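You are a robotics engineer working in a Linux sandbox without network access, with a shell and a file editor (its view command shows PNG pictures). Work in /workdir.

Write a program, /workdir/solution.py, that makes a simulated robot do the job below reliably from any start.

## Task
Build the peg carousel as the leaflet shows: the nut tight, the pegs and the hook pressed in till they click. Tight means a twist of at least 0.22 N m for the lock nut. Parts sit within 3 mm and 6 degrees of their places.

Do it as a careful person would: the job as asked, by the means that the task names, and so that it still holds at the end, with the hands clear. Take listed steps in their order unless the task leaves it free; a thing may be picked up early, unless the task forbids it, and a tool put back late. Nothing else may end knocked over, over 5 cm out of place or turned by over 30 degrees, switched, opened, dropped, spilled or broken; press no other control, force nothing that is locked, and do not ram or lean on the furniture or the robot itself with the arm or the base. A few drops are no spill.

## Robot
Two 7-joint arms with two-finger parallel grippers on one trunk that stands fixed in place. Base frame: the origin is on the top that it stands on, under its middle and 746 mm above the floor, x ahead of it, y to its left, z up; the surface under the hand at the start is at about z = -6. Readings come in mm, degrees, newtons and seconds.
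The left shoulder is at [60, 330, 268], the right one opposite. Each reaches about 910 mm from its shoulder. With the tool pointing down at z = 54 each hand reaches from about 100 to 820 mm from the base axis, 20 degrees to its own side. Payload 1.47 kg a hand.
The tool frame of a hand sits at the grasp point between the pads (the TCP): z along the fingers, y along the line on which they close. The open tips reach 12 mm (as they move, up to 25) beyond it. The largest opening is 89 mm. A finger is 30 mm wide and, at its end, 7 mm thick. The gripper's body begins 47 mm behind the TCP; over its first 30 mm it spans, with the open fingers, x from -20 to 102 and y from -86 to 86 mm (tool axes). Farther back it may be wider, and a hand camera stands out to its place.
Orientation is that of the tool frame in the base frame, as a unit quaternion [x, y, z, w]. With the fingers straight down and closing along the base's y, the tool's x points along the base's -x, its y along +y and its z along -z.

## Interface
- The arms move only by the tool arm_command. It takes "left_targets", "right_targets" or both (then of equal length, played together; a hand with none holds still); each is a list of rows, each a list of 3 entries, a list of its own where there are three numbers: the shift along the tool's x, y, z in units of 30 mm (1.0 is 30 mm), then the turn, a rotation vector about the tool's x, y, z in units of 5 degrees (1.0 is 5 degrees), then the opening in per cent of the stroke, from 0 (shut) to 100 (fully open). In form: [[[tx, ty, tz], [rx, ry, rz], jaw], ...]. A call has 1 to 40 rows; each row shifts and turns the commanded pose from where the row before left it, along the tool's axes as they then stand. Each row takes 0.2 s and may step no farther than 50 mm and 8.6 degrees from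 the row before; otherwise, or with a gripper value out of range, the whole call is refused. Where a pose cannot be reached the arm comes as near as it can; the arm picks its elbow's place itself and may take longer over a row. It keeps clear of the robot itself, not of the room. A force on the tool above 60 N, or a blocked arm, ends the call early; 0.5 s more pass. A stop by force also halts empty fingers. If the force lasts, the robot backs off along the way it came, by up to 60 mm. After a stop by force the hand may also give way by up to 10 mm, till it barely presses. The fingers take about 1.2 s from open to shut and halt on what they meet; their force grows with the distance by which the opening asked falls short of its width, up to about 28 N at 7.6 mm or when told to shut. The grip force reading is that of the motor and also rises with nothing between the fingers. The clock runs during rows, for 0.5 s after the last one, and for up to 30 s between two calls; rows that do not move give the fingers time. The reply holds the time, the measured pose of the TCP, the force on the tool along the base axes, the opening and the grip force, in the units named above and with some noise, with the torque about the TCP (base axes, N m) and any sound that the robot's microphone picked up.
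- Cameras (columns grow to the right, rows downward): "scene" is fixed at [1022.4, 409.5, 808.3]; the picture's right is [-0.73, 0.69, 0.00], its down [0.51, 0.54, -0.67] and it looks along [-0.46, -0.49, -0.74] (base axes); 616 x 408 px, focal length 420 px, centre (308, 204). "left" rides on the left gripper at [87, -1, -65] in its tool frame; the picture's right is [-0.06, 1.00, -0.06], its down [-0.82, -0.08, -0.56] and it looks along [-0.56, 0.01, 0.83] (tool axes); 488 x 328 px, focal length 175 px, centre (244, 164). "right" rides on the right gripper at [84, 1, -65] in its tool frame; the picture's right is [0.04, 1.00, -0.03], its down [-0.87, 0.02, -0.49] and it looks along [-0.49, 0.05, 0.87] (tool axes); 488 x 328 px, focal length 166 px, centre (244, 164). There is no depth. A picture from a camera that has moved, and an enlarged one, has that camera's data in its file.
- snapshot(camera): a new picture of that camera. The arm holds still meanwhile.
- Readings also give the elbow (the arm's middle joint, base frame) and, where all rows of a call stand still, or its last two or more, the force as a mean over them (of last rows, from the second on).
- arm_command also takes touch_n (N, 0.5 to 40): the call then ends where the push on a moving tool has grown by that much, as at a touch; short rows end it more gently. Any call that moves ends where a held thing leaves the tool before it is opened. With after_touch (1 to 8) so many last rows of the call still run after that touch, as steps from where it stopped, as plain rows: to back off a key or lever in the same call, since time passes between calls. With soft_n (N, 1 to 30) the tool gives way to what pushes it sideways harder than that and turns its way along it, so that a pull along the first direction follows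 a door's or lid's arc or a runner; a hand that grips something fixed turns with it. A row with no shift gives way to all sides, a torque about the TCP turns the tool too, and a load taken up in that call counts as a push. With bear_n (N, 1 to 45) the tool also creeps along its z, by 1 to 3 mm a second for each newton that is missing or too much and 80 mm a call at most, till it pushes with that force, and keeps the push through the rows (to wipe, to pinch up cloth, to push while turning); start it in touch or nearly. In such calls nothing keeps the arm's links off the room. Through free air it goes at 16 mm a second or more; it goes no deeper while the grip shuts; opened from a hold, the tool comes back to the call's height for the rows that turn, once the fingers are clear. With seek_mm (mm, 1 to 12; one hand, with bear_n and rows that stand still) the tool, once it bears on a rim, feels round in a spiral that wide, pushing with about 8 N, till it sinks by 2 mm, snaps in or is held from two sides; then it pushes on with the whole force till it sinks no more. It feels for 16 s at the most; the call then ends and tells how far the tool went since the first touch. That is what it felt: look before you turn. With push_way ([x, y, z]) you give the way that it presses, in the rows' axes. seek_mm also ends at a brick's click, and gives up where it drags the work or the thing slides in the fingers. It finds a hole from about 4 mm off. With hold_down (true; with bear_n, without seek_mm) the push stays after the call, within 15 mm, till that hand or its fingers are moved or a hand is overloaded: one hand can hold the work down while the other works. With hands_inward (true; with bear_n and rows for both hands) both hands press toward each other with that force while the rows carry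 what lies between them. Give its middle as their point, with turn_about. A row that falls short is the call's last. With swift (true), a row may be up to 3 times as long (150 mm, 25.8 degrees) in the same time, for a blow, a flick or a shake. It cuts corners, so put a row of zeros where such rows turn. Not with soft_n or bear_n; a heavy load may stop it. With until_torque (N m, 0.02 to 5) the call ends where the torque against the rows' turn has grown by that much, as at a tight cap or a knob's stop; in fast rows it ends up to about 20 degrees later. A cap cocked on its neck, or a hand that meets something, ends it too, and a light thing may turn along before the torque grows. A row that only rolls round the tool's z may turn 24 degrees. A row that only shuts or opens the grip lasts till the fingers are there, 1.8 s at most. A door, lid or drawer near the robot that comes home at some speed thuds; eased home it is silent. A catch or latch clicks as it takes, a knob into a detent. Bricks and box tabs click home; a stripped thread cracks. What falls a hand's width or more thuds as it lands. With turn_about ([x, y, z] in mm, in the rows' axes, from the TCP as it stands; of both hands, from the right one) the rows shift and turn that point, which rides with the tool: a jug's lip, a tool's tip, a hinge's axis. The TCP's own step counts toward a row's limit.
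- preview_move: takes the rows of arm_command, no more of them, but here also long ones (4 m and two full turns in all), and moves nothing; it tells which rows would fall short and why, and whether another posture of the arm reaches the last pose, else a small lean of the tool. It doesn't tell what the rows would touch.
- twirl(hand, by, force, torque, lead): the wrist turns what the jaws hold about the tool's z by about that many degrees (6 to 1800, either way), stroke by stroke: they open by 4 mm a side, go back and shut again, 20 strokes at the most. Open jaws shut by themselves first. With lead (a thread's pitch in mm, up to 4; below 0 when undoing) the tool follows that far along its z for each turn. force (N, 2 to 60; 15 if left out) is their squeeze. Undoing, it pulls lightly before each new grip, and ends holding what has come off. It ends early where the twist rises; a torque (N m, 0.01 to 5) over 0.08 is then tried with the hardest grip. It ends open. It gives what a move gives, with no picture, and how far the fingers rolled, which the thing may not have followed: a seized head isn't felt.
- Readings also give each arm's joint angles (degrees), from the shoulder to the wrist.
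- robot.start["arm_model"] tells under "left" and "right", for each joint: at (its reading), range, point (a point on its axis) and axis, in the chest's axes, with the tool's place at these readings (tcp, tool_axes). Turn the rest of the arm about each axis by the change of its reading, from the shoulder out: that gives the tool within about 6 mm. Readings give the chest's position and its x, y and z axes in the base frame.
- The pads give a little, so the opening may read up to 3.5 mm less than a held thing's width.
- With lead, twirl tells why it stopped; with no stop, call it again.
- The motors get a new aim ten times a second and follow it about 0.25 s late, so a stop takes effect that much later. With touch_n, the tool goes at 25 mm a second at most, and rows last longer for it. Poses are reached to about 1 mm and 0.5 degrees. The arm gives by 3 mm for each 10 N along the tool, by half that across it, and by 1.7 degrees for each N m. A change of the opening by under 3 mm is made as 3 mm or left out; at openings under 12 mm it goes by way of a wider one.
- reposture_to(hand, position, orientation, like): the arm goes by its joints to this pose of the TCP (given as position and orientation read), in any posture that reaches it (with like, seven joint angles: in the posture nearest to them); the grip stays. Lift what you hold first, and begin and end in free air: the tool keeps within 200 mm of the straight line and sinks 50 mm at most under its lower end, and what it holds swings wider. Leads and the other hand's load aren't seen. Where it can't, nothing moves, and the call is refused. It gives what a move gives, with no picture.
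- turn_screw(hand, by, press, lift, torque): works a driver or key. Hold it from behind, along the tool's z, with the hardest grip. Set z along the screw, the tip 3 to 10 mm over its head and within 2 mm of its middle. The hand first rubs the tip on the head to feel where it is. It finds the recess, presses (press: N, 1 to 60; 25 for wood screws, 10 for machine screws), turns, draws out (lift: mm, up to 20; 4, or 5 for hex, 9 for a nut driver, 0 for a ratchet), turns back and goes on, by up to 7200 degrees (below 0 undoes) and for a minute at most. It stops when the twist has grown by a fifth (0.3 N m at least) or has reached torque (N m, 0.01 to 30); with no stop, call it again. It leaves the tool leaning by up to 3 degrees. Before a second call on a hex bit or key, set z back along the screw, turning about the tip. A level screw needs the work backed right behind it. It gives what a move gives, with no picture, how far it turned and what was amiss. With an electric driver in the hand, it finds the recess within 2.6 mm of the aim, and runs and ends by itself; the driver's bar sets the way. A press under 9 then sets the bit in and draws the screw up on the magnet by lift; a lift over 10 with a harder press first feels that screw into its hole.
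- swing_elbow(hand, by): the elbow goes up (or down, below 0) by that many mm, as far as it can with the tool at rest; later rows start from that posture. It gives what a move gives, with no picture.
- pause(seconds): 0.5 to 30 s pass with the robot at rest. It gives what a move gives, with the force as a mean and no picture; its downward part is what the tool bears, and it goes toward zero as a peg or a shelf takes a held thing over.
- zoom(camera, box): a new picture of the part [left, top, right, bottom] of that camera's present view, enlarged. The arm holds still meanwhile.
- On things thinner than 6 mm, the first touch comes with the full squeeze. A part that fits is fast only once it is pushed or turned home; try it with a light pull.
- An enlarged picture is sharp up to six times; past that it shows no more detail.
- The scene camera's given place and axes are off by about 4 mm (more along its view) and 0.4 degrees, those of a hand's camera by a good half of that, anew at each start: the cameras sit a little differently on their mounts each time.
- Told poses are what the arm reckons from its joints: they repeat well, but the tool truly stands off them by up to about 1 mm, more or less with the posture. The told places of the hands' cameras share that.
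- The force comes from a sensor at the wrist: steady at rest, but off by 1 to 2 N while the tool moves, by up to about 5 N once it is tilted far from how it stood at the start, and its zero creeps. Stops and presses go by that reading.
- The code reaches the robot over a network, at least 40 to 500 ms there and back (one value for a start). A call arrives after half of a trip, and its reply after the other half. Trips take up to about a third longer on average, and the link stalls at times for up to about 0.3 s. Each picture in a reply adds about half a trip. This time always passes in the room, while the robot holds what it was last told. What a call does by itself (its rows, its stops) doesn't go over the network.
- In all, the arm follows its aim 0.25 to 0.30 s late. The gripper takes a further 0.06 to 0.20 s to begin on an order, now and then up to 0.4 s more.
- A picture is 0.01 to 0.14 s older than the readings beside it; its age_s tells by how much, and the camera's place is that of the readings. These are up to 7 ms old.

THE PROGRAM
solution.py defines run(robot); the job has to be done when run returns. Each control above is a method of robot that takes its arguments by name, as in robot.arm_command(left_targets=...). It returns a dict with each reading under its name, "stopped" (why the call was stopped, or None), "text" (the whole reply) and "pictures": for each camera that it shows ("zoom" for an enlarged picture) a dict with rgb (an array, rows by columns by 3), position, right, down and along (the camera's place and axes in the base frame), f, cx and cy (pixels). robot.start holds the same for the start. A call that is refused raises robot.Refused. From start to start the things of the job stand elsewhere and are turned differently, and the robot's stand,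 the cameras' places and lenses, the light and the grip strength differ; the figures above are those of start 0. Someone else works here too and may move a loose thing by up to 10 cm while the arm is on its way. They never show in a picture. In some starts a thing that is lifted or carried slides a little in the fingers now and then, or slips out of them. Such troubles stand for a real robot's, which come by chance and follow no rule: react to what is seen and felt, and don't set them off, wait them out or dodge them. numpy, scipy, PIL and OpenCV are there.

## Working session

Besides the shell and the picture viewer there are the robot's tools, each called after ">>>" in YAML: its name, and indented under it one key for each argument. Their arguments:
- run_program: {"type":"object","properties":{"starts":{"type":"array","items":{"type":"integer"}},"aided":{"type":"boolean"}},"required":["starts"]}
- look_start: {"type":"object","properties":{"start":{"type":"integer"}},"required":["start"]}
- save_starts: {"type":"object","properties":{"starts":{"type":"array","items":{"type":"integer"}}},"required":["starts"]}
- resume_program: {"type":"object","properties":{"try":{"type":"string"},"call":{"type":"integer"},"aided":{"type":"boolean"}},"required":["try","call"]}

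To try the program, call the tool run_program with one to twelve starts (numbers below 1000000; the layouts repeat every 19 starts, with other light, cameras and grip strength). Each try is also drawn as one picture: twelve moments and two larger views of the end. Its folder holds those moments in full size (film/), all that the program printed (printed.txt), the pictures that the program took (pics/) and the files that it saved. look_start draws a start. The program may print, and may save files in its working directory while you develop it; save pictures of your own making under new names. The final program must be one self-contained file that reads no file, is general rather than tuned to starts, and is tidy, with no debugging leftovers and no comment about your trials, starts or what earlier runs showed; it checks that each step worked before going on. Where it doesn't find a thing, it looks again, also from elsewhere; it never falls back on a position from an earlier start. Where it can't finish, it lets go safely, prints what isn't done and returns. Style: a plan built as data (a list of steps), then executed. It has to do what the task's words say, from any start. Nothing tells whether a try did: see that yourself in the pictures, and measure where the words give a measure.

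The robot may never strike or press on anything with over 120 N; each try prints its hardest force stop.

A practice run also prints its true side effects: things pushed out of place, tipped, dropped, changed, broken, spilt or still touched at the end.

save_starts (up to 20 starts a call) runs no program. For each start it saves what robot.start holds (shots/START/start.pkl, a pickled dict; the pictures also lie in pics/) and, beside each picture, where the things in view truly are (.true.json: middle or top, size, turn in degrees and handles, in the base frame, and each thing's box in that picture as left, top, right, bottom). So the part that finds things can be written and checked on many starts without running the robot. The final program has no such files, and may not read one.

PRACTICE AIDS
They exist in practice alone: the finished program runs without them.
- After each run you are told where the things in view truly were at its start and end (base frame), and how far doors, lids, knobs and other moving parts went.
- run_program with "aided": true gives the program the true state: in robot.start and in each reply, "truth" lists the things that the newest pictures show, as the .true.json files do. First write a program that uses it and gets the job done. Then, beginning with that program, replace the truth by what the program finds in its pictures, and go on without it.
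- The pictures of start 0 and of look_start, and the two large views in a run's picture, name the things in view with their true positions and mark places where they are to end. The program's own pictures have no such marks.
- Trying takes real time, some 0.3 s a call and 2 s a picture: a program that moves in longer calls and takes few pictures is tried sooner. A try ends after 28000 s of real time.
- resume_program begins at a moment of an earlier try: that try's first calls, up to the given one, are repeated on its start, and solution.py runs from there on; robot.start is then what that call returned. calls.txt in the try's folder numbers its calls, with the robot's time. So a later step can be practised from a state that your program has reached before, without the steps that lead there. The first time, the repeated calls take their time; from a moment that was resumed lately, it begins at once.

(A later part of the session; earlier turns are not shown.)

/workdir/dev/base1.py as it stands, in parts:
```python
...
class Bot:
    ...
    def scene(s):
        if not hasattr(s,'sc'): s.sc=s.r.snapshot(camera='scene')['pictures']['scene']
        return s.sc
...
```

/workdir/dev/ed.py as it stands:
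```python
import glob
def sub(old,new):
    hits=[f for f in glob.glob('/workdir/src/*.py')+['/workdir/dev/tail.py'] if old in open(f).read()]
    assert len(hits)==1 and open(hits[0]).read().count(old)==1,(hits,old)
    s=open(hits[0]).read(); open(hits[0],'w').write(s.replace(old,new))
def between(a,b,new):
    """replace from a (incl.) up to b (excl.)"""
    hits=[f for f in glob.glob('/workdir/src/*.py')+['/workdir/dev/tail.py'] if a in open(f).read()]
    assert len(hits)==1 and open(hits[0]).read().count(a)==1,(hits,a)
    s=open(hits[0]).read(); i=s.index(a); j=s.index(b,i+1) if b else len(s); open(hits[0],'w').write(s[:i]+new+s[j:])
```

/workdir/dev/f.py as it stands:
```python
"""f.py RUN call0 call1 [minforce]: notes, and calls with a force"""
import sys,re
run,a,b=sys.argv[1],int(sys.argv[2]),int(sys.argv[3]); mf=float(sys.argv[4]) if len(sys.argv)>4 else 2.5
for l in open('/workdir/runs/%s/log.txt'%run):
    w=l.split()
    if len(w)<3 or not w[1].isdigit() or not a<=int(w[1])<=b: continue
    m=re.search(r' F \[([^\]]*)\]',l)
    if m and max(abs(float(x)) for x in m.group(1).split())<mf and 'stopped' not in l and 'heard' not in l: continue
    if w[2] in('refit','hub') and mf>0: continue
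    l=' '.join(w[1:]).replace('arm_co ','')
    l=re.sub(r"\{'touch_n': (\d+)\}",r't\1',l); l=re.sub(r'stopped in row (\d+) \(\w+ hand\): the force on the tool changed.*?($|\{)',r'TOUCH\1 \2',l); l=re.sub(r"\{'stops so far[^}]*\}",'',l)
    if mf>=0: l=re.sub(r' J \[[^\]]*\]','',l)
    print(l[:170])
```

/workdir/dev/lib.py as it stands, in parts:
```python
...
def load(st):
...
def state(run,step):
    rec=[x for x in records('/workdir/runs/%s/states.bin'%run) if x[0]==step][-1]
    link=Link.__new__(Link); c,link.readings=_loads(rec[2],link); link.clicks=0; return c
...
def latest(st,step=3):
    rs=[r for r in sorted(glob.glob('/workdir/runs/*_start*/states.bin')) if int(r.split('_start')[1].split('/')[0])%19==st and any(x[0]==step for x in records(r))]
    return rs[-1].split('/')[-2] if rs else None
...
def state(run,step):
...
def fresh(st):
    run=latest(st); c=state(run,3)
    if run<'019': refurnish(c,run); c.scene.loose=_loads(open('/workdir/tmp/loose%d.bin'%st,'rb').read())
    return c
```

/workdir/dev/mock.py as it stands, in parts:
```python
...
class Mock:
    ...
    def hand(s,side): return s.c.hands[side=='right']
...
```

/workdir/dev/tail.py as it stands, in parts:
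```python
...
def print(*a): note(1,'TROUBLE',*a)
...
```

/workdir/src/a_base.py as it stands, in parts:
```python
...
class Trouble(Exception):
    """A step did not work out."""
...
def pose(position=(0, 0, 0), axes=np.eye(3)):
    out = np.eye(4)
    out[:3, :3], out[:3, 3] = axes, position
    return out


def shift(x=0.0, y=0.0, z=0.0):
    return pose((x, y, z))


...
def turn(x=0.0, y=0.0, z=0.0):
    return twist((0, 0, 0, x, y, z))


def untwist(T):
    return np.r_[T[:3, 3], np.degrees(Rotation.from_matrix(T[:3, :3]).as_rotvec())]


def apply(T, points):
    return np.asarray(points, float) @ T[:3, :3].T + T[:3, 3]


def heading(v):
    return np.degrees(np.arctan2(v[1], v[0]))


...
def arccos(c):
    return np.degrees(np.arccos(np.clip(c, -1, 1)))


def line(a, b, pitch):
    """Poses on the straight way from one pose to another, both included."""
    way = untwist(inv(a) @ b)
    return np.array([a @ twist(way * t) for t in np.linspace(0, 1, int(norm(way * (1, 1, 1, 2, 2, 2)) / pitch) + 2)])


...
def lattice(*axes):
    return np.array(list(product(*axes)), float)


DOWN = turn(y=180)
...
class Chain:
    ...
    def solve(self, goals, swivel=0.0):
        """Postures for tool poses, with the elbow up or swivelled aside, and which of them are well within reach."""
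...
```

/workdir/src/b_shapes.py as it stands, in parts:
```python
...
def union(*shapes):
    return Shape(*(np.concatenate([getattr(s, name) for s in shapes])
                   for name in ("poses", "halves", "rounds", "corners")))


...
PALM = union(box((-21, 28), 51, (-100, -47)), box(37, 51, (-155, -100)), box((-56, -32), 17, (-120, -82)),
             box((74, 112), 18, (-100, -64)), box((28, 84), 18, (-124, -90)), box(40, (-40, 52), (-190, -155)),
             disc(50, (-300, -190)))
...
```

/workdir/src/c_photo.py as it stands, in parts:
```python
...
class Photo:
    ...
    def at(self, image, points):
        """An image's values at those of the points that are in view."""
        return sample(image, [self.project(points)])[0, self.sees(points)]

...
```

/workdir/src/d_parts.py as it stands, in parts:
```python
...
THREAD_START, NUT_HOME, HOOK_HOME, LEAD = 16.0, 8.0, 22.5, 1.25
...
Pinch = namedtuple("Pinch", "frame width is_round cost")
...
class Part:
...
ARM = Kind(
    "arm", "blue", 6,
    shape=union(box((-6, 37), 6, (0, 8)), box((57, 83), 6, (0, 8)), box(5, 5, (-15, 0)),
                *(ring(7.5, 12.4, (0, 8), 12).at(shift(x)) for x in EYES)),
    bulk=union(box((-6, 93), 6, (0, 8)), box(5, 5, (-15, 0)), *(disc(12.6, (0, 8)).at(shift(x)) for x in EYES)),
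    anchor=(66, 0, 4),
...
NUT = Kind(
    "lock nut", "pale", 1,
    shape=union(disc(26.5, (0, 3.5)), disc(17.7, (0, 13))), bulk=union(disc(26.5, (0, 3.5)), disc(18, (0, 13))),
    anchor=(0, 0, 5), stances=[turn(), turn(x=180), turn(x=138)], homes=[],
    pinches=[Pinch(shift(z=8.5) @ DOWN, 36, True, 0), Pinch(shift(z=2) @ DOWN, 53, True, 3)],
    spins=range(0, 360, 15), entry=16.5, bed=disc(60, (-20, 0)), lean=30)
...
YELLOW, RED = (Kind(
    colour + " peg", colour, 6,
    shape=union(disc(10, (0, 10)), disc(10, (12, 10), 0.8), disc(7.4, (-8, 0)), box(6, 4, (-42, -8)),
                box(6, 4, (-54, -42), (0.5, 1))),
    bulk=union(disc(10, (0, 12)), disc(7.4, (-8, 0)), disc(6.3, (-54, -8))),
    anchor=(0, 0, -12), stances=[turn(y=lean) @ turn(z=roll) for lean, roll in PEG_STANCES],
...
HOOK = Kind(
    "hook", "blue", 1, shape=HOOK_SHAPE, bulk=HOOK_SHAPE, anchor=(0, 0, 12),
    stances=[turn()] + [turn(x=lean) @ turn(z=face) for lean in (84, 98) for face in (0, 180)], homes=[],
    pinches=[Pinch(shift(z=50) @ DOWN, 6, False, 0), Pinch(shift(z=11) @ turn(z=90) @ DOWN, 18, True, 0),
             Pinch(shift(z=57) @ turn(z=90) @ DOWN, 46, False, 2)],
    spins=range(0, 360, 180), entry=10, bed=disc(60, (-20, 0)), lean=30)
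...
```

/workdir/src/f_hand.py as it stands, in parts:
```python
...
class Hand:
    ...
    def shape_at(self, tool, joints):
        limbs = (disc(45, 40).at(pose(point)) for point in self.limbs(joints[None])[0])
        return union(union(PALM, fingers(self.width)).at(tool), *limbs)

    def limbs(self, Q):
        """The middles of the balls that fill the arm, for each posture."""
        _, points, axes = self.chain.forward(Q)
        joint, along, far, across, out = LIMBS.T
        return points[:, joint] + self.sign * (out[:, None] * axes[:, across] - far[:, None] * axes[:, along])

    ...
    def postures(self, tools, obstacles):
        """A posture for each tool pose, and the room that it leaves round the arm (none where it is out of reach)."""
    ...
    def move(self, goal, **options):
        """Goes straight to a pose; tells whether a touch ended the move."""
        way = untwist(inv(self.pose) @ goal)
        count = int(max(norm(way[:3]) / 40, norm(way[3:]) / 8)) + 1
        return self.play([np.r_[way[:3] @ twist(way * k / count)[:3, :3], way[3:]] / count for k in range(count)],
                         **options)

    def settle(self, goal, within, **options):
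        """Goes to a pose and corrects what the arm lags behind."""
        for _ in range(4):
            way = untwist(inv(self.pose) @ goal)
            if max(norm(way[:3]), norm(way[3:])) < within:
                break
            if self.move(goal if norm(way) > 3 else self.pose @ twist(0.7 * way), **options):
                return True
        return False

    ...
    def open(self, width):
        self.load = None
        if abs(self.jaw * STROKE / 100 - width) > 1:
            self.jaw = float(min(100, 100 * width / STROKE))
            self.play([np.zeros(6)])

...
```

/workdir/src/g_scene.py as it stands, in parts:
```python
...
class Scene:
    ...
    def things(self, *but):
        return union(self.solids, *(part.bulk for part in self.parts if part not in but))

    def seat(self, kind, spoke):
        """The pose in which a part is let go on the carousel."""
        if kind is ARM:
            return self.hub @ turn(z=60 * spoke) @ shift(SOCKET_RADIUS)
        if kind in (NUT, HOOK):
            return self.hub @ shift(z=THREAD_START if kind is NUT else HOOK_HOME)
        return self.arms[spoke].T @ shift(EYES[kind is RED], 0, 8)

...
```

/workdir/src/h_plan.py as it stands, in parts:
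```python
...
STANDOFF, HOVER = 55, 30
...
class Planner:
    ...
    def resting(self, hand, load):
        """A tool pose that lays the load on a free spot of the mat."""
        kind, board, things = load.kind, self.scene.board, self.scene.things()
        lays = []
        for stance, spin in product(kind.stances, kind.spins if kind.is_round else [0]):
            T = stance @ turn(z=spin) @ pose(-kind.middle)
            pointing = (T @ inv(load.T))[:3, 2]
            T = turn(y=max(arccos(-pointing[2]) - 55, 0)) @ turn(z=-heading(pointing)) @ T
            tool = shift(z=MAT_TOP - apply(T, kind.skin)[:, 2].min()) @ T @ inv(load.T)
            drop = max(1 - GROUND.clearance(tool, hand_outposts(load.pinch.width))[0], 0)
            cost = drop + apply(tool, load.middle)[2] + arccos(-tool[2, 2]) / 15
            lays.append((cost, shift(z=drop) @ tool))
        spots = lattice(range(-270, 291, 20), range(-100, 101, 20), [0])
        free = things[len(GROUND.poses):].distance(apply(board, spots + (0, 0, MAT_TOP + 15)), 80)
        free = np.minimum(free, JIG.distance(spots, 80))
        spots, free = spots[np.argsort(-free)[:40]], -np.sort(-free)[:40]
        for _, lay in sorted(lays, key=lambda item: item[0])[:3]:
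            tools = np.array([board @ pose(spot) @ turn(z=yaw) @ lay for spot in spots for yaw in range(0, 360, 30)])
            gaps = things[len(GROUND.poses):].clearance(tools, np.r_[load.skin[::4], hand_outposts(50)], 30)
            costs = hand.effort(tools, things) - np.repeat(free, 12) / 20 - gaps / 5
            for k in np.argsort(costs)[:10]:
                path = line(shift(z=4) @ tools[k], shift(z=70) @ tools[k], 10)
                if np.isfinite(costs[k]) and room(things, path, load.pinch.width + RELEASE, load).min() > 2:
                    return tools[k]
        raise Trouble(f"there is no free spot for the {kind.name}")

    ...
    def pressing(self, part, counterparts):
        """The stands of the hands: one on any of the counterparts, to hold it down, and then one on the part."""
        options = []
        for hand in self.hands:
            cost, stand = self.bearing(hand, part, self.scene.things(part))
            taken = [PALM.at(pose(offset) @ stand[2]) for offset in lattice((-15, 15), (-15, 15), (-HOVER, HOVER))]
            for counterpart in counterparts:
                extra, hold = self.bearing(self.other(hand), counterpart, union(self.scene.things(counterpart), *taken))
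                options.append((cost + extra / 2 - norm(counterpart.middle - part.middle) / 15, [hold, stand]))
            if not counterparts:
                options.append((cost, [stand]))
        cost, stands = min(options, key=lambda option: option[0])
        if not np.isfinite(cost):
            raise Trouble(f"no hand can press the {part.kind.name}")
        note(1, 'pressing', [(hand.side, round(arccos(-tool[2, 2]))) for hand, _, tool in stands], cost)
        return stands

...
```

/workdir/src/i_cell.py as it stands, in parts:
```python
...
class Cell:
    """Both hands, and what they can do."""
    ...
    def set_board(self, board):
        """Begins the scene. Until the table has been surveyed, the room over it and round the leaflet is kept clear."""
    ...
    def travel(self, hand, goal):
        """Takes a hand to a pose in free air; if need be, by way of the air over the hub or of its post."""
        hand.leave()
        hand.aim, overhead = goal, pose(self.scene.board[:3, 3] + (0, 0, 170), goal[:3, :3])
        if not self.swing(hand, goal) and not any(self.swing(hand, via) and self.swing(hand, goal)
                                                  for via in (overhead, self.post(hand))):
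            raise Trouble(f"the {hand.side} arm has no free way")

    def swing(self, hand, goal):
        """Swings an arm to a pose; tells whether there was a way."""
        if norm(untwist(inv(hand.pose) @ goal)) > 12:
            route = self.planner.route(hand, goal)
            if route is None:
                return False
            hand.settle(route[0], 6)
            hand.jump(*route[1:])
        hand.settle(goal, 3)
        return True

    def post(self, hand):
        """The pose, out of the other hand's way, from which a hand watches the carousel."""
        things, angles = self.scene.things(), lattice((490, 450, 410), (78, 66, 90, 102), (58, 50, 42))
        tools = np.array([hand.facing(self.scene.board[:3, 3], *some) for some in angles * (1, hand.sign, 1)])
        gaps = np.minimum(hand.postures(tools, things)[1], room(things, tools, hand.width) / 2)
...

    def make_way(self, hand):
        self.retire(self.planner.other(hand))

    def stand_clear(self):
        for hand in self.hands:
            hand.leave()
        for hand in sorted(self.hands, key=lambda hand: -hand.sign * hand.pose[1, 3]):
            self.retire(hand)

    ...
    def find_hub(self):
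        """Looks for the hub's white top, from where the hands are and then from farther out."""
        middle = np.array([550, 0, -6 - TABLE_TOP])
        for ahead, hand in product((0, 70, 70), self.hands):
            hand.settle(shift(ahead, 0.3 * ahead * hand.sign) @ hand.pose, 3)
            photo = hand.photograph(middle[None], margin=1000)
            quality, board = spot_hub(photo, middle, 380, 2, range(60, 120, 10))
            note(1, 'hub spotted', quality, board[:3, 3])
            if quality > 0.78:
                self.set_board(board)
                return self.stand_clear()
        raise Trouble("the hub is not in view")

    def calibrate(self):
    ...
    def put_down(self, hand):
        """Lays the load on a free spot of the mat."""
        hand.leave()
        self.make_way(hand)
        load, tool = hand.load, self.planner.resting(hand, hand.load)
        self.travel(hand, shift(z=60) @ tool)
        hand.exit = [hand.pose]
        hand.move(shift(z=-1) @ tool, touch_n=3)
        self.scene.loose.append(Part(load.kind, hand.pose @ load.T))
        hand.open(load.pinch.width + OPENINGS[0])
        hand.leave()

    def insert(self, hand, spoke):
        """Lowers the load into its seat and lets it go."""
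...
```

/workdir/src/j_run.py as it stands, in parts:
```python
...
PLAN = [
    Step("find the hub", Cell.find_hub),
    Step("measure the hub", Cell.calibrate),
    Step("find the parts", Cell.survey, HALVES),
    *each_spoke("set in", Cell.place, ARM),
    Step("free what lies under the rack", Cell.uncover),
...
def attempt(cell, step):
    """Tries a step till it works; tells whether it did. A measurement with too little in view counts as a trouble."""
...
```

```bash
cd /workdir; python dev/f.py 020_start40 1203 1218 -1 | cut -c1-260; cat dev/tail.py | sed -n 1,200p | grep -n -i -E "short|text" ; python - <<'E'
import re
a=dict((l.split()[0],l.strip()) for l in open('/workdir/tmp/sv_old.txt'))
for l in open('/workdir/tmp/sv_new.txt'):
    k=l.split()[0]
    if k in a and a[k].split()[2]!=l.split()[2]: print('OLD',a[k][:250]); print('NEW',l.strip()[:250])
print(k)
E
```

```text
1203 repost l 0 [566.9 452.7 334.6] F [-0.90 -1.80 -1.50] Tz 0.02 w 0.00 J [-28, 28, 0, 64, 30, 110, 54]
1204 repost r 0 [577.0 -141.6 335.5] F [0.40 0.30 -0.40] Tz 0.00 w 0.00 J [6, 14, -2, 88, 38, 85, 76]
1205 repost r 0 [458.3 203.7 144.7] F [0.30 0.40 -0.20] Tz -0.04 w 0.00 J [51, 44, 2, 66, -1, 69, -6]
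1206 repost l 0 [590.9 71.6 290.7] F [-0.30 -0.20 -0.60] Tz -0.03 w 0.00 J [25, 23, 0, 75, 0, 81, -3]
1207 l 4 [590.7 72.7 194.8] F [0.00 -0.10 -0.50] Tz -0.04 w 0.00 J [25, 24, 0, 89, 0, 65, -3]
1208 l 2 [590.8 72.4 194.5] F [-0.50 -0.30 -0.50] Tz -0.02 w 0.00 J [25, 24, 0, 89, 0, 65, -3]
1209 l 2 [590.8 72.4 194.5] F [-0.40 -0.30 -0.40] Tz -0.03 w 0.00 J [25, 24, 0, 89, 0, 65, -3]
1210 l 2 [590.8 72.4 194.5] F [-0.10 -0.20 -0.40] Tz -0.03 w 0.00 J [25, 24, 0, 89, 0, 65, -3]
1212 refit arm 0.84 229 [-0.07 0.31 0.00 -0.00 -0.00 -0.02] #518
1212 refit arm 0.86 272 [0.13 0.13 0.00 -0.00 -0.00 0.05] #519
1212 refit arm 0.76 79 [-0.06 0.18 0.00 -0.00 -0.00 -0.25] #520
1212 refit arm 0.78 281 [0.45 -0.13 0.00 0.00 -0.00 -0.06] #521
1212 refit arm 0.84 167 [-0.21 -0.14 0.00 -0.00 -0.00 -0.07] #522
1212 refit arm 0.83 274 [-0.06 -0.50 0.00 0.00 -0.00 -0.95] #523
1213 r 1 t5 [459.0 203.4 116.5] F [0.30 0.30 0.00] Tz -0.04 w 0.00 J [51, 45, 2, 68, -2, 65, -6]
1214 r 1 t3 [458.9 203.4 115.3] F [0.60 0.50 0.70] Tz -0.04 w 0.00 J [51, 45, 2, 69, -2, 64, -6] TOUCH1 
1215 r 3 {'bear_n': 14} [459.0 203.8 115.0] F [-0.40 0.00 12.8] Tz -0.06 w 0.00 J [51, 45, 2, 70, -2, 63, -6]
1216 l 2 t5 [592.2 73.6 198.7] F [0.10 0.40 -1.50] Tz -0.03 w 0.00 J [-26, 63, 89, 85, -63, 91, 30] stopped in row 1 (left hand): the arm was blocked (upper arm on someth
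1216 TROUBLE press in red peg 2: the left hand met something on its way
1217 l 1 t14 [591.0 73.2 195.2] F [-0.60 -0.40 -0.40] Tz -0.03 w 0.00 J [-26, 63, 89, 85, -63, 91, 29] {'the left upper arm leant on something, up to 19 N': '', 'hardest 
1218 r 1 t14 [456.8 202.3 133.6] F [0.30 0.40 -0.30] Tz -0.05 w 0.00 J [43, 46, 16, 66, -11, 69, -1] {'the left upper arm leant on something, up to 18 N': '', 'hardest pr
35:    text=' '.join(map(_fmt,a))
36:    _log.write('%4d %4d %s%s\n'%(time.time()-_S['t0'],_S['calls'],'  '*level,text)); _log.flush()
37:    if level==0: builtins.print(text[:150])
46:        note(3,name[:6],h[0],len(k.get(h+'_targets',[])),{a:b for a,b in k.items() if a in('touch_n','bear_n','seek_mm','until_torque')} or '',np.array(r[h+'_position']),'F',np.array(r[h+'_contact_force']),'Tz',r[h+'_torque'][2],'w',r[h+'_gripper_width'],'J',np.int32(r[h+'_joint angles']).tolist(),(r['stopped'] or '')[:110],{a:b for a,b in r.items() if not a.startswith(('left','right','chest','stopped')) and a not in('text','pictures','truth','time')} or '')
OLD 019_start0_000.bin 5.2 16 [('hook', [214, -119, -52]), ('yellow peg', [274, -142, -57]), ('yellow peg', [282, -72, -51]), ('lock nut', [115, -122, -53])]
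NEW 019_start0_000.bin 6.6 17 [('hook', [214, -119, -52]), ('arm', [-54, -120, -55]), ('yellow peg', [274, -142, -57]), ('yellow peg', [282, -72, -51]), ('lock nut', [115, -122, -53])]
OLD 019_start11_000.bin 5.2 14 [('hook', [197, -100, -52]), ('arm', [-20, -134, -60]), ('yellow peg', [297, -120, -51]), ('yellow peg', [225, 145, -56]), ('red peg', [291, -69, -52])]
NEW 019_start11_000.bin 8.2 15 [('hook', [197, -100, -52]), ('arm', [-17, -137, -45]), ('yellow peg', [297, -120, -51]), ('yellow peg', [225, 145, -56]), ('red peg', [291, -69, -52]), ('lock nut', [147, 11, -51])]
019_start11_000.bin
```

```bash
cd /workdir; export OMP_NUM_THREADS=1 OPENBLAS_NUM_THREADS=1; sed -n 75,137p src/a_base.py; cat > tmp/ai.py <<'E'
import sys; sys.path.insert(0,'/workdir/dev')
import lib
from lib import *
class R: pass
for st in sys.argv[1:]:
    r=R(); r.start=pickle.load(open('/workdir/shots/%s/start.pkl'%st,'rb')); c=Cell(r); h=c.hands[0]
    B=state(latest(int(st)%19),3).scene.board
    here=inv(B)@h.pose; x,y,z=here[:3,3]; print(st,h.pose[:3,3],here[:3,3],np.degrees(h.joints))
    for X,Z in ((700,z),(700,380),(700,430),(690,480),(680,530),(600,530),(470,530)):
        T=np.array([B@shift(X,y,Z)@turn(y=-t)@pose(axes=here[:3,:3]) for t in (0,15,30,45,60)])
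        Q,ok=h.chain.solve(T); print(X,round(Z),ok*1,np.degrees(Q[2]).round(),np.degrees(Q[3]).round())
E
ls shots | tr '\n' ' ' | cut -c1-100; ls shots/46 2>/dev/null; python tmp/ai.py 46 2013 1072
```

```text
    return np.array(list(product(*axes)), float)


DOWN = turn(y=180)


# ---------------------------------------------------------------- arm kinematics

def read_pose(reply, side):
    return pose(reply[side + "_position"], Rotation.from_quat(reply[side + "_orientation"]).as_matrix())


class Chain:
    """Forward and inverse kinematics of one arm, for many postures at once (radians)."""

    WRIST = 247

    def __init__(self, start, side):
        model, chest = start["arm_model"][side], np.array(start["chest axes"])
        self.zero = np.radians(model["at"])
        self.low, self.high = np.radians(model["range"]).T
        self.points = np.array(model["point"]) @ chest + start["chest position"]
        self.axes = np.array(model["axis"]) @ chest
        self.axes /= norm(self.axes, axis=1)[:, None]
        self.cross = [np.cross(np.eye(3), axis) for axis in self.axes]
        self.tool = read_pose(start, side)

    def forward(self, Q):
        """Tool poses, and each joint's point and axis."""
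        T = np.tile(np.eye(4), (len(Q), 1, 1))
        R, t = T[:, :3, :3], T[:, :3, 3]
        points, axes = np.zeros((2, len(Q), 7, 3))
        for j, K in enumerate(self.cross):
            points[:, j], axes[:, j] = R @ self.points[j] + t, R @ self.axes[j]
            a = (Q[:, j] - self.zero[j])[:, None, None]
            R = R @ (np.eye(3) + np.sin(a) * K + (1 - np.cos(a)) * (K @ K))
            t = points[:, j] - R @ self.points[j]
        T[:, :3, :3], T[:, :3, 3] = R, t
        return T @ self.tool, points, axes

    def solve(self, goals, swivel=0.0):
        """Postures for tool poses, with the elbow up or swivelled aside, and which of them are well within reach."""
        goals = np.reshape(goals, (-1, 4, 4))
        if len(goals) == 0:
            return np.zeros((0, 7)), np.zeros(0, bool)
        wrist = goals[:, :3, 3] - self.WRIST * goals[:, :3, 2] - self.points[0]
        Q = np.tile(np.radians([0, 10, 0, 80, 0, 70, 0]), (len(goals), 1))
        Q[:, 0] = np.arctan2(wrist[:, 1], wrist[:, 0]) * self.axes[0, 2]
        rest = self.forward(Q)[0][:, :3, :3].transpose(0, 2, 1) @ goals[:, :3, :3]
        Q[:, 6] = np.arctan2(rest[:, 1, 0] - rest[:, 0, 1], rest[:, 0, 0] + rest[:, 1, 1])
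        Q[:, 6] *= np.sign(self.axes[6] @ self.tool[:3, 2])
        for i in range(30):
            T, points, axes = self.forward(Q)
            spin = Rotation.from_matrix(goals[:, :3, :3] @ T[:, :3, :3].transpose(0, 2, 1)).as_rotvec()
            error = np.c_[(goals[:, :3, 3] - T[:, :3, 3]) / 300, spin]
            J = np.concatenate([np.cross(axes, T[:, None, :3, 3] - points) / 300, axes], 2)
            ease = ((0, 0, swivel, 0, 0, 0, 0) - Q) * (0, 0, 0.3, 0, 0.05, 0, 0) * (i < 22)
            left = error - np.einsum("njk,nj->nk", J, ease)
            step = ease + (J @ np.linalg.solve(J.transpose(0, 2, 1) @ J + 2e-3 * np.eye(6), left[..., None]))[..., 0]
            Q += step / np.maximum(1, np.abs(step).max(1) / 0.3)[:, None]
            Q[:, 6] = wrap(Q[:, 6], 2 * np.pi)
            Q[:, :6] = np.clip(Q[:, :6], self.low[:6] + np.radians([8, 8, 8, 25, 8, 8]), self.high[:6] - np.radians(8))
        return Q, (norm(error, axis=1) < 0.003) & (np.abs(Q[:, 6]) < self.high[6] - np.radians(15))
0 1 10 1009 1014 1015 1017 1020 1021 1022 1028 1033 1034 1039 1040 1041 1047 1053 1059 1060 1072 109Traceback (most recent call last):
  File "/workdir/tmp/ai.py", line 6, in <module>
    r=R(); r.start=pickle.load(open('/workdir/shots/%s/start.pkl'%st,'rb')); c=Cell(r); h=c.hands[0]
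                               ~~~~^^^^^^^^^^^^^^^^^^^^^^^^^^^^^^^^^^^^^^^
FileNotFoundError: [Errno 2] No such file or directory: '/workdir/shots/46/start.pkl'
```

```bash
cd /workdir; export OMP_NUM_THREADS=1 OPENBLAS_NUM_THREADS=1; sed -i "s|    r=R(); r.start=pickle.load(open('/workdir/shots/%s/start.pkl'%st,'rb')); c=Cell(r); h=c.hands\[0\]|    if st=='46': c=state('020_start46',0)\n    else: r=R(); r.start=pickle.load(open('/workdir/shots/%s/start.pkl'%st,'rb')); c=Cell(r)\n    h=c.hands[0]|" tmp/ai.py; python tmp/ai.py 46 2013 1072; ls runs/020_start46/film | head -3; ls shots/2013/pics
```

```text
46 [418.5 701.1 344.9] [717.07 172.01 273.04] [-54.6   7.7   9.4  88.5  -1.3  83.8 134.9]
700 273 [1 1 1 0 0] [-38. -11.   1. 118. -27.  55. 155.] [-36. -16.   2. 127. -48.  47. 173.]
700 380 [1 1 1 0 0] [-36. -10.   1. 100. -24.  71. 149.] [-34. -16.   2. 113. -40.  60. 161.]
700 430 [1 1 1 1 0] [-35.  -7.   0.  89. -23.  79. 146.] [-33. -15.   2. 103. -38.  66. 157.]
690 480 [0 1 1 1 0] [-33.  -4.   0.  76. -23.  88. 144.] [-30. -13.   2.  93. -37.  74. 153.]
680 530 [0 0 1 1 0] [-31.   3.  -0.  58. -24.  99. 141.] [-28.  -9.   1.  81. -37.  82. 150.]
600 530 [0 1 1 1 0] [-21.  -6.   1.  68. -28. 103. 150.] [-17. -15.   2.  86. -41.  91. 158.]
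470 530 [1 0 0 0 0] [  1. -11.   2.  71. -33. 114. 167.] [  8. -17.   3.  85. -47. 110. 173.]
2013 [355.8 599.8 395.6] [648.82 169.   323.73] [-43.4 -13.7   0.8 103.7   0.3  89.9 137.4]
700 324 [1 1 1 0 0] [-38. -23.   2. 120. -26.  67. 151.] [-35. -28.   3. 130. -43.  60. 164.]
700 380 [1 1 1 1 0] [-37. -21.   2. 110. -25.  75. 147.] [-34. -27.   3. 121. -40.  66. 159.]
700 430 [1 1 1 1 0] [-36. -18.   1.  99. -24.  82. 145.] [-33. -25.   3. 111. -39.  73. 155.]
690 480 [1 1 1 1 0] [-34. -15.   1.  87. -25.  91. 143.] [-30. -23.   3. 101. -39.  80. 152.]
680 530 [0 1 1 1 1] [-31.  -9.   1.  71. -26. 101. 141.] [-27. -19.   3.  89. -40.  89. 149.]
600 530 [0 1 1 1 0] [-18. -14.   2.  75. -30. 108. 151.] [-12. -22.   3.  90. -44. 100. 158.]
470 530 [0 0 0 0 0] [  8. -14.   2.  73. -35. 122. 171.] [ 17. -17.   3.  84. -50. 121. 175.]
1072 [264.1 541.1 321.6] [544.01 311.62 249.74] [-46.  -36.4   0.  133.7   0.   82.7 134. ]
700 250 [1 1 1 1 0] [-56. -29.   2. 139. -20.  46. 137.] [-59. -36.   6. 149. -37.  31. 153.]
700 380 [1 1 1 1 1] [-53. -28.   2. 117. -17.  66. 131.] [-54. -36.   4. 130. -28.  51. 141.]
700 430 [1 1 1 1 1] [-53. -25.   1. 106. -16.  74. 130.] [-53. -34.   3. 121. -27.  58. 138.]
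690 480 [1 1 1 1 1] [-51. -22.   1.  95. -16.  82. 129.] [-50. -32.   3. 111. -27.  66. 136.]
680 530 [0 1 1 1 1] [-49. -18.   1.  81. -17.  91. 128.] [-48. -29.   3. 100. -27.  74. 134.]
600 530 [1 1 1 1 1] [-39. -27.   2.  88. -21.  97. 136.] [-35. -37.   4. 104. -33.  84. 143.]
470 530 [1 1 1 0 0] [ -9. -34.   4.  89. -30. 115. 159.] [  5. -40.   5. 101. -46. 114. 167.]
00_0s.png
01_6s.png
02_6s.png
000_left.json
000_left.png
000_left.true.json
000_right.json
000_right.png
000_right.true.json
000_scene.json
000_scene.png
000_scene.true.json
```

```bash
cd /workdir; export OMP_NUM_THREADS=1 OPENBLAS_NUM_THREADS=1
python - <<'E'
import sys; sys.path.insert(0,'/workdir/dev')
from ed import *
sub('''    def make_way(self, hand):
''','''    def come_in(self, hand):
        """Brings a hand in that is near or past the table's end; from past it, high over what may stand there."""
        board = self.scene.board
        here = inv(board) @ hand.pose
        x, y, z = here[:3, 3]
        if x > 500:
            hand.open(0)
            over = [(700, z, 0, 0), (700, max(z, 400), 10, 0), (680, 530, 30, 0), (470, 520, 20, 40)]
            for x, z, tilt, yaw in over if x > 595 else [(480, z, 0, 0)]:
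                hand.settle(board @ shift(x, y, z) @ turn(y=-tilt) @ turn(z=-yaw) @ pose(axes=here[:3, :3]), 6, touch_n=6)

    def make_way(self, hand):
''')
sub('''            hand.settle(shift(ahead, 0.3 * ahead * hand.sign) @ hand.pose, 3)
''','''            if hand.sign * hand.pose[1, 3] < 420:
                hand.settle(shift(ahead, 0.3 * ahead * hand.sign) @ hand.pose, 3)
''')
sub('''                self.set_board(board)
                return self.stand_clear()
''','''                self.set_board(board)
                self.come_in(self.hands[0])
                return self.stand_clear()
''')
# falling short
sub('''                return True
        return False

    def roll(''','''                return True
            if norm((goal - self.pose)[:3, 3]) > 20:
                raise Trouble(f"the {self.side} arm falls short")
        return False

    def roll(''')
sub('''            taken = [PALM.at(pose(offset) @ stand[2]) for offset in lattice((-15, 15), (-15, 15), (-HOVER, HOVER))]
''','''            body = hand.shape_at(stand[2], hand.postures(stand[2], self.scene.things(part))[0][0])
            taken = [body.at(pose(offset)) for offset in lattice((-15, 15), (-15, 15), (-HOVER, HOVER))]
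''')
sub('''            T = turn(y=max(arccos(-pointing[2]) - 55, 0)) @ turn(z=-heading(pointing)) @ T
''','''            askew = max(arccos(-pointing[2]) - 55, 0)
            T = turn(y=askew) @ turn(z=-heading(pointing)) @ T
''')
sub('''arccos(-tool[2, 2]) / 15
''','''arccos(-tool[2, 2]) / 15 + 2 * askew * (kind is HOOK)
''')
sub('''line(shift(z=4) @ tools[k], shift(z=70) @ tools[k], 10)''','''line(shift(z=4) @ tools[k], shift(z=20) @ tools[k] @ shift(z=-STANDOFF), 10)''')
sub('''        self.travel(hand, shift(z=60) @ tool)
        hand.exit = [hand.pose]
        hand.move(shift(z=-1) @ tool, touch_n=3)
''','''        self.travel(hand, shift(z=20) @ tool @ shift(z=-STANDOFF))
        hand.exit = [hand.pose]
        if not hand.move(shift(z=8) @ tool, touch_n=3):
            hand.move(shift(z=-1) @ tool, touch_n=3)
''')
E
cat > tmp/pr.py <<'E'
import sys; sys.path.insert(0,'/workdir/dev')
import lib
from lib import *
for run in sorted(glob.glob('/workdir/runs/020_*'))+sorted(glob.glob('/workdir/runs/019_*')):
    run=run.split('/')[-1]
    try: c=state(run,30)
    except IndexError: continue
    sc=c.scene; o=[]; t0=time.time()
    for s in range(6):
        try: st=c.planner.pressing(sc.built[RED,s],[sc.built[YELLOW,(s+k)%6] for k in (2,3,4)])
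        except Trouble as e: o.append('NONE'); continue
        (a,pa,ta),(b,pb,tb)=st
        la=a.limbs(a.postures(ta,union(sc.things(),b.shape_at(tb,b.postures(tb,sc.things())[0][0])))[0])[0]; lb=b.limbs(b.postures(tb,sc.things())[0])[0]
        o.append('%s%4d t%2d/%2d d%3d'%(b.side[0],b.sign*(tb-ta)[1,3],arccos(-tb[2,2]),arccos(-ta[2,2]),norm(la[:,None]-lb,axis=2).min()))
    print(run,' | '.join(o),'%.0f'%(time.time()-t0),flush=True)
E
python tmp/pr.py
```

```text
020_start40 l 181 t 0/ 0 d184 | l 131 t 0/ 0 d186 | r  46 t 0/ 0 d120 | r 181 t 0/ 0 d186 | r 131 t 0/ 0 d182 | l  40 t 0/15 d158 16
020_start41 l 180 t 0/ 0 d185 | l  54 t 0/ 0 d133 | r 130 t 0/ 0 d177 | r 180 t 0/ 0 d185 | r  55 t 0/ 0 d130 | l 131 t 0/ 0 d172 15
020_start42 l 186 t 0/ 0 d186 | l  88 t 0/ 0 d146 | r  95 t 0/ 0 d161 | r 186 t 0/ 0 d186 | r  89 t 0/ 0 d141 | l  93 t 0/ 0 d155 14
020_start43 l 185 t 0/ 0 d186 | l  84 t 0/ 0 d142 | r 100 t 0/ 0 d162 | r 185 t 0/ 0 d186 | r  84 t 0/ 0 d138 | l  99 t 0/ 0 d156 14
020_start44 l 180 t 0/ 0 d187 | l 127 t 0/14 d186 | r  53 t 0/ 0 d148 | r 181 t 0/ 0 d186 | r 128 t 0/ 0 d150 | l  53 t 0/ 0 d144 15
020_start47 l 185 t 0/ 0 d185 | l  96 t 0/ 0 d155 | r  88 t 0/ 0 d150 | r 185 t 0/ 0 d185 | r  96 t 0/ 0 d151 | l  87 t 0/ 0 d145 14
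020_start48 l 180 t 0/ 0 d185 | l 127 t 0/ 0 d172 | r  54 t 0/ 0 d135 | r 181 t 0/ 0 d186 | r 127 t 0/ 0 d166 | l  52 t 0/ 0 d131 14
020_start50 l 185 t 0/ 0 d186 | l 112 t 0/14 d180 | r  74 t 0/ 0 d149 | r 185 t 0/ 0 d186 | r 110 t 0/ 0 d152 | l  74 t 0/ 0 d145 14
020_start51 l 183 t 0/ 0 d185 | l  63 t 0/ 0 d151 | r 120 t 0/ 0 d158 | r 182 t 0/ 0 d185 | r  63 t 0/ 0 d146 | l 120 t 0/ 0 d153 14
020_start53 l 181 t 0/ 0 d185 | l  57 t 0/ 0 d146 | r 123 t 0/ 0 d160 | r 181 t 0/ 0 d185 | r  58 t 0/ 0 d142 | l 123 t 0/ 0 d154 15
020_start55 l 186 t 0/ 0 d185 | l 100 t 0/ 0 d153 | r  84 t 0/ 0 d151 | r 186 t 0/ 0 d186 | r 100 t 0/ 0 d148 | l  82 t 0/ 0 d146 15
019_start0 l 185 t 0/ 0 d185 | l 102 t 0/ 0 d150 | r  82 t 0/ 0 d150 | r 185 t 0/ 0 d185 | r 103 t 0/ 0 d146 | l  81 t 0/ 0 d145 14
019_start1 l 181 t 0/ 0 d186 | l 126 t 0/ 0 d165 | r  54 t 0/ 0 d134 | r 182 t 0/ 0 d185 | r 126 t 0/ 0 d160 | l  53 t 0/ 0 d131 14
019_start11 l 182 t 0/ 0 d186 | l 123 t 0/ 0 d147 | r  57 t 0/ 0 d152 | r 182 t 0/ 0 d186 | r 123 t 0/ 0 d142 | r -59 t 0/30 d167 14
019_start14 l 175 t 0/ 0 d186 | l  35 t 0/ 0 d144 | r 140 t 0/ 0 d158 | r 175 t 0/ 0 d185 | l -36 t 0/30 d150 | l 140 t 0/ 0 d152 15
019_start16 l 185 t 0/ 0 d186 | l 112 t 0/ 0 d153 | r  71 t 0/ 0 d156 | r 185 t 0/ 0 d186 | r 110 t 0/ 0 d147 | l  70 t 0/ 0 d150 15
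019_start18 l 186 t 0/ 0 d186 | l  94 t 0/ 0 d146 | r  92 t 0/ 0 d155 | r 186 t 0/ 0 d186 | r  95 t 0/ 0 d143 | l  92 t 0/ 0 d150 14
019_start7 l 184 t 0/ 0 d185 | l  77 t 0/ 0 d154 | r 108 t 0/ 0 d147 | r 184 t 0/ 0 d185 | r  77 t 0/ 0 d150 | l 106 t 0/ 0 d142 14
```

```bash
cd /workdir; export OMP_NUM_THREADS=1 OPENBLAS_NUM_THREADS=1
python - <<'E'
import sys; sys.path.insert(0,'/workdir/dev')
from ed import *
sub('''            if norm((goal - self.pose)[:3, 3]) > 20:
                raise Trouble(f"the {self.side} arm falls short")
''','')
sub('''        for _ in range(4):
            way = untwist(inv(self.pose) @ goal)
            if max(norm(way[:3]), norm(way[3:])) < within:
                break
''','''        for count in range(4):
            way = untwist(inv(self.pose) @ goal)
            if max(norm(way[:3]), norm(way[3:])) < within:
                break
            if count > 1 and norm(way[:3]) > 12:
                raise Trouble(f"the {self.side} arm falls short")
''')
sub(''', Pinch(shift(z=11) @ turn(z=90) @ DOWN, 18, True, 0),
             Pinch(shift(z=57) @ turn(z=90) @ DOWN, 46, False, 2)],''',''', Pinch(shift(z=11) @ turn(z=90) @ DOWN, 18, True, 0)],''')
E
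cat > tmp/mh.py <<'E'
import sys; sys.path.insert(0,'/workdir/dev')
from mock import *
for st in range(19):
    c=fresh(st); sc=c.scene; m=Mock(c)
    hook=[p for p in sc.loose if p.kind is HOOK][0]; sc.loose=[hook]
    for s in range(6): sc.built[ARM,s]=Part(ARM,sc.seat(ARM,s),racked=True)
    for s in range(6):
        for k in (YELLOW,RED): sc.built[k,s]=Part(k,sc.seat(k,s),racked=True)
    sc.built[NUT,0]=Part(NUT,sc.hub@shift(z=NUT_HOME)); c.expected=20
    out=[]; t0=time.time(); lib.print=lambda t: out.append(t); m0=apply(inv(sc.board),hook.middle).round()
    ok=attempt(c,PLAN[36]); print(st,m0,ok,m.n,'%.0f'%(time.time()-t0),out,flush=True)
E
python tmp/mh.py; python - <<'E'
a=dict((l.split()[0],l.strip()) for l in open('/workdir/tmp/sv_old.txt'))
for l in open('/workdir/tmp/sv_new.txt'):
    k=l.split()[0]
    if k in a and a[k].split()[2]!=l.split()[2]: print('OLD',a[k][:250]); print('NEW',l.strip()[:250])
print(k)
E
```

```text
0 [ 214. -119.  -52.] True 27 4 []
1 [ 218. -125.  -55.] True 27 3 []
2 [ 269. -110.  -18.] True 14 1 []
3 [ 259. -124.  -18.] True 14 1 []
4 [311. -97. -52.] True 35 5 ['set the hook on: the hook had to be raked out first']
5 [ 288. -118.  -18.] True 14 1 []
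6 [ 318. -102.  -55.] True 26 3 []
7 [ 255. -109.  -19.] True 14 1 []
8 [ 295. -103.  -53.] True 27 3 []
9 [ 312. -136.  -56.] True 25 3 []
10 [ 287. -113.  -17.] True 14 1 []
11 [ 197. -100.  -52.] True 36 5 ['set the hook on: the hook had to be raked out first']
OLD 019_start0_000.bin 5.2 16 [('hook', [214, -119, -52]), ('yellow peg', [274, -142, -57]), ('yellow peg', [282, -72, -51]), ('lock nut', [115, -122, -53])]
NEW 019_start0_000.bin 6.6 17 [('hook', [214, -119, -52]), ('arm', [-54, -120, -55]), ('yellow peg', [274, -142, -57]), ('yellow peg', [282, -72, -51]), ('lock nut', [115, -122, -53])]
OLD 019_start11_000.bin 5.2 14 [('hook', [197, -100, -52]), ('arm', [-20, -134, -60]), ('yellow peg', [297, -120, -51]), ('yellow peg', [225, 145, -56]), ('red peg', [291, -69, -52])]
NEW 019_start11_000.bin 8.2 15 [('hook', [197, -100, -52]), ('arm', [-17, -137, -45]), ('yellow peg', [297, -120, -51]), ('yellow peg', [225, 145, -56]), ('red peg', [291, -69, -52]), ('lock nut', [147, 11, -51])]
OLD 019_start11_005.bin 1.0 19 []
NEW 019_start11_005.bin 2.0 20 [('lock nut', [148, 10, -53])]
OLD 019_start17_341.bin 1.5 19 [('arm', [65, 59, 13])]
NEW 019_start17_341.bin 2.6 20 [('arm', [65, 59, 13]), ('lock nut', [36, -140, -55])]
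OLD 019_start6_000.bin 5.0 14 [('hook', [318, -102, -56]), ('yellow peg', [218, -100, -53]), ('red peg', [158, -23, -52]), ('red peg', [248, -50, -31])]
NEW 019_start6_000.bin 7.6 15 [('hook', [318, -102, -56]), ('yellow peg', [218, -100, -53]), ('red peg', [159, -23, -52]), ('red peg', [252, -35, -46]), ('lock nut', [-38, -145, -57])]
OLD 019_start6_122.bin 4.1 16 [('hook', [340, -100, -55]), ('yellow peg', [245, -30, -7]), ('red peg', [266, -59, -52]), ('red peg', [286, 23, -14]), ('red peg', [222, 14, -21]), ('red peg', [222, 60, -21]), ('red peg', [233, 108, -19])]
NEW 019_start6_122.bin 5.0 17 [('hook', [340, -100, -55]), ('yellow peg', [239, -30, -15]), ('yellow peg', [266, 104, 16]), ('red peg', [266, -59, -52]), ('red peg', [288, 21, -13]), ('red peg', [238, 21, -15]), ('red peg', [240, 72, -10]), ('red peg', [
OLD 020_start40_000.bin 5.5 16 [('hook', [269, -110, -18]), ('yellow peg', [209, -91, -51]), ('red peg', [170, -46, -51]), ('red peg', [317, 134, -53]), ('red peg', [274, -66, -51])]
NEW 020_start40_000.bin 8.6 17 [('hook', [269, -110, -18]), ('yellow peg', [209, -91, -51]), ('red peg', [170, -46, -51]), ('red peg', [317, 134, -53]), ('red peg', [274, -66, -51]), ('lock nut', [48, -117, -53])]
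OLD 020_start40_006.bin 1.0 19 []
NEW 020_start40_006.bin 1.6 20 [('lock nut', [48, -117, -53])]
OLD 020_start40_035.bin 1.8 19 []
NEW 020_start40_035.bin 4.5 20 [('lock nut', [48, -117, -52])]
OLD 020_start40_099.bin 1.0 19 []
NEW 020_start40_099.bin 2.3 20 [('lock nut', [48, -117, -53])]
OLD 020_start40_128.bin 1.8 19 []
NEW 020_start40_128.bin 6.3 20 [('lock nut', [48, -117, -52])]
020_start47_000.binTraceback (most recent call last):
  File "/workdir/tmp/mh.py", line 5, in <module>
    hook=[p for p in sc.loose if p.kind is HOOK][0]; sc.loose=[hook]
         ~~~~~~~~~~~~~~~~~~~~~~~~~~~~~~~~~~~~~~~^^^
IndexError: list index out of range
```

```bash
cd /workdir; export OMP_NUM_THREADS=1 OPENBLAS_NUM_THREADS=1
sed -i 's/for st in range(19):/for st in range(13,19):/' tmp/mh.py; python tmp/mh.py; grep -E "try hook|found" runs/020_start50/log.txt | head -12; grep -E "start50" tmp/sv_old.txt tmp/sv_new.txt | cut -c1-250
```

```text
13 [ 246. -127.  -55.] True 40 6 ['set the hook on: the hook has to be taken anew']
14 [ 312. -120.  -53.] True 25 3 []
15 [ 276. -132.  -54.] True 27 3 []
16 [293. -64. -52.] False 132 30 ['set the hook on: the hook had to be raked out first', 'set the hook on: the hook had to be raked out first', 'set the hook on: the hook had to be raked out first', 'set the hook on: the hook had to be raked out first', 'set the hook on: the hook had to be raked out first', 'set the hook on: the hook had to be raked out first', 'set the hook on: the hook had to be raked out first', 'set the hook on: the hook had to be raked out first', 'set the hook on: the hook had to be raked out first', 'set the hook on: the hook had to be raked out first', 'set the hook on: the hook had to be raked out first', 'set the hook on: the hook had to be raked out first']
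17 [ 259. -115.  -18.] True 14 1 []
18 [ 274. -129.  -52.] True 23 3 []
  97   65     try hook 0.49 [270.0 -109.0 -43.0] 4 0.10 391
  98   65     try hook 0.48 [264.0 -121.0 -16.0] 8 0.15 476
  99   65     try hook 0.47 [273.0 -97.0 11.0] 8 0.18 484
  99   65     try hook 0.41 [264.0 -121.0 14.0] 7 0.20 439
 121   65     try hook 0.72 [-139.0 -94.0 -49.0] 6 0.18 802
 123   65     try hook 0.69 [-139.0 -67.0 -46.0] 8 0.20 779
 124   65     try hook 0.68 [-142.0 -133.0 -55.0] 3 0.16 846
 125   65     try hook 0.53 [-139.0 -157.0 -64.0] 1 0.10 914
 128   65   found [6, 1, 6, 6, 0]
 150   76     try hook 0.01 [-128.0 -65.0 47.0] 0 0.00 1
 151   76   found [6, 1, 6, 6, 0]
 163   84     try hook 0.68 [272.0 -104.0 -52.0] 8 0.89 756
tmp/sv_old.txt:020_start50_000.bin 6.2 17 [('yellow peg', [217, -112, -52]), ('yellow peg', [303, -75, -51]), ('yellow peg', [262, -71, -51]), ('red peg', [162, 165, -63]), ('red peg', [287, 146, -57]), ('lock nut', [5, -127, -53])]
tmp/sv_old.txt:020_start50_006.bin 2.8 19 [('arm', [-140, -115, -58])]
tmp/sv_old.txt:020_start50_009.bin 0.3 19 []
tmp/sv_old.txt:020_start50_016.bin 0.5 20 [('hook', [270, -110, -18])]
tmp/sv_old.txt:020_start50_364.bin 0.6 20 [('hook', [-110, -73, -52])]
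tmp/sv_new.txt:020_start50_000.bin 8.4 18 [('hook', [270, -109, -18]), ('yellow peg', [303, -75, -51]), ('yellow peg', [217, -113, -52]), ('yellow peg', [262, -71, -51]), ('red peg', [162, 165, -63]), ('red peg', [287, 146, -57]), ('lock nut', [5, -1
tmp/sv_new.txt:020_start50_006.bin 5.9 19 [('arm', [-140, -115, -58])]
tmp/sv_new.txt:020_start50_009.bin 1.2 19 []
tmp/sv_new.txt:020_start50_016.bin 0.6 20 [('hook', [270, -110, -18])]
tmp/sv_new.txt:020_start50_364.bin 1.8 20 [('hook', [-110, -73, -52])]
```

```bash
cd /workdir; export OMP_NUM_THREADS=1 OPENBLAS_NUM_THREADS=1
grep -E "take hook|rake|TROUBLE" runs/019_start16/log.txt runs/019_start11/log.txt | cut -c1-170; sed -i 's/for st in range(13,19):/for st in map(int,sys.argv[1:]):/; s/    ok=attempt/    lib.VERBOSE=int(os.environ.get("V",0)); print(inv(sc.board)@hook.T) if lib.VERBOSE else 0\n    ok=attempt/' tmp/mh.py; V=1 python tmp/mh.py 16 | cut -c1-150 | head -40
```

```text
runs/019_start16/log.txt: 849  375   TROUBLE set in yellow peg 2: reposture_to was refused: it found no way there; nothing moved
runs/019_start16/log.txt:1838  836   take hook [293.3 -64.3 -52.1] left cost 3.53 w 46 62 tilt 6.71 2 3
runs/019_start16/log.txt:1927  885   TROUBLE The carousel is built.
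runs/019_start11/log.txt: 160   95   TROUBLE set in arm 1: the arm has to be taken anew
runs/019_start11/log.txt: 498  258   rake yellow peg left False [201.2 150.7 45.2 201.2 150.7 -34.8 236.2 150.7 -34.8]
runs/019_start11/log.txt: 538  276   TROUBLE free what lies under the rack: the yellow peg had to be raked out first
runs/019_start11/log.txt: 548  280   rake yellow peg left False [228.6 150.1 45.2 228.6 150.1 -34.8 259.0 167.6 -34.8]
runs/019_start11/log.txt: 596  303   TROUBLE free what lies under the rack: the yellow peg had to be raked out first
runs/019_start11/log.txt:1137  457   TROUBLE set in yellow peg 2: the right arm has no free way
runs/019_start11/log.txt:1157  462   TROUBLE set in yellow peg 2: the right arm has no free way
runs/019_start11/log.txt:1329  544   TROUBLE set in yellow peg 6: the right arm has no free way
runs/019_start11/log.txt:1346  548   rake yellow peg left False [249.9 153.5 45.2 249.9 153.5 -34.8 280.2 171.0 -34.8]
runs/019_start11/log.txt:1385  571   TROUBLE set in yellow peg 6: the yellow peg had to be raked out first
runs/019_start11/log.txt:1606  675   TROUBLE set in red peg 1: the red peg has to be taken anew
runs/019_start11/log.txt:2213  928   take hook [197.4 -101.1 -52.4] left cost 6.47 w 46 62 tilt 20.41 2 1
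runs/019_start11/log.txt:2324  975   TROUBLE The carousel is built.
[[ -0.99  -0.01  -0.14 298.45]
 [  0.14   0.11  -0.98 -24.97]
 [  0.03  -0.99  -0.11 -48.  ]
 [  0.     0.     0.     1.  ]]Traceback (most recent call last):
  File "/workdir/tmp/mh.py", line 12, in <module>
    ok=attempt(c,PLAN[36]); print(st,m0,ok,m.n,'%.0f'%(time.time()-t0),out,flush=True)
  File "/workdir/src/j_run.py", line 40, in attempt
    step.action(cell, *step.arguments)
    ~~~~~~~~~~~^^^^^^^^^^^^^^^^^^^^^^^
  File "/workdir/src/i_cell.py", line 393, in place
    hand = self.fetch(self.planner.easiest(wanted), seat)
  File "/workdir/src/i_cell.py", line 264, in fetch
    self.free(part)
    ~~~~~~~~~^^^^^^
  File "/workdir/src/i_cell.py", line 273, in free
    self.rake(part, *raking)
    ~~~~~~~~~^^^^^^^^^^^^^^^
  File "/workdir/dev/mock.py", line 34, in rake
    try: _r(self,part,hand,way,reach)
         ~~^^^^^^^^^^^^^^^^^^^^^^^^^^
  File "/workdir/src/i_cell.py", line 286, in rake
    note(1, 'rake', part.kind.name, hand.side, bool(reach), (inv(self.scene.board) @ way)[2:, :3, 3])
    ~~~~^^^^^^^^^^^^^^^^^^^^^^^^^^^^^^^^^^^^^^^^^^^^^^^^^^^^^^^^^^^^^^^^^^^^^^^^^^^^^^^^^^^^^^^^^^^^^
  File "/workdir/dev/lib.py", line 56, in note
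    if level<=VERBOSE: print(*[np.round(x,2) if isinstance(x,(float,np.floating,np.ndarray)) else x for x in a])
                       ~~~~~^^^^^^^^^^^^^^^^^^^^^^^^^^^^^^^^^^^^^^^^^^^^^^^^^^^^^^^^^^^^^^^^^^^^^^^^^^^^^^^^^^^^
TypeError: <lambda>() takes 1 positional argument but 5 were given
```

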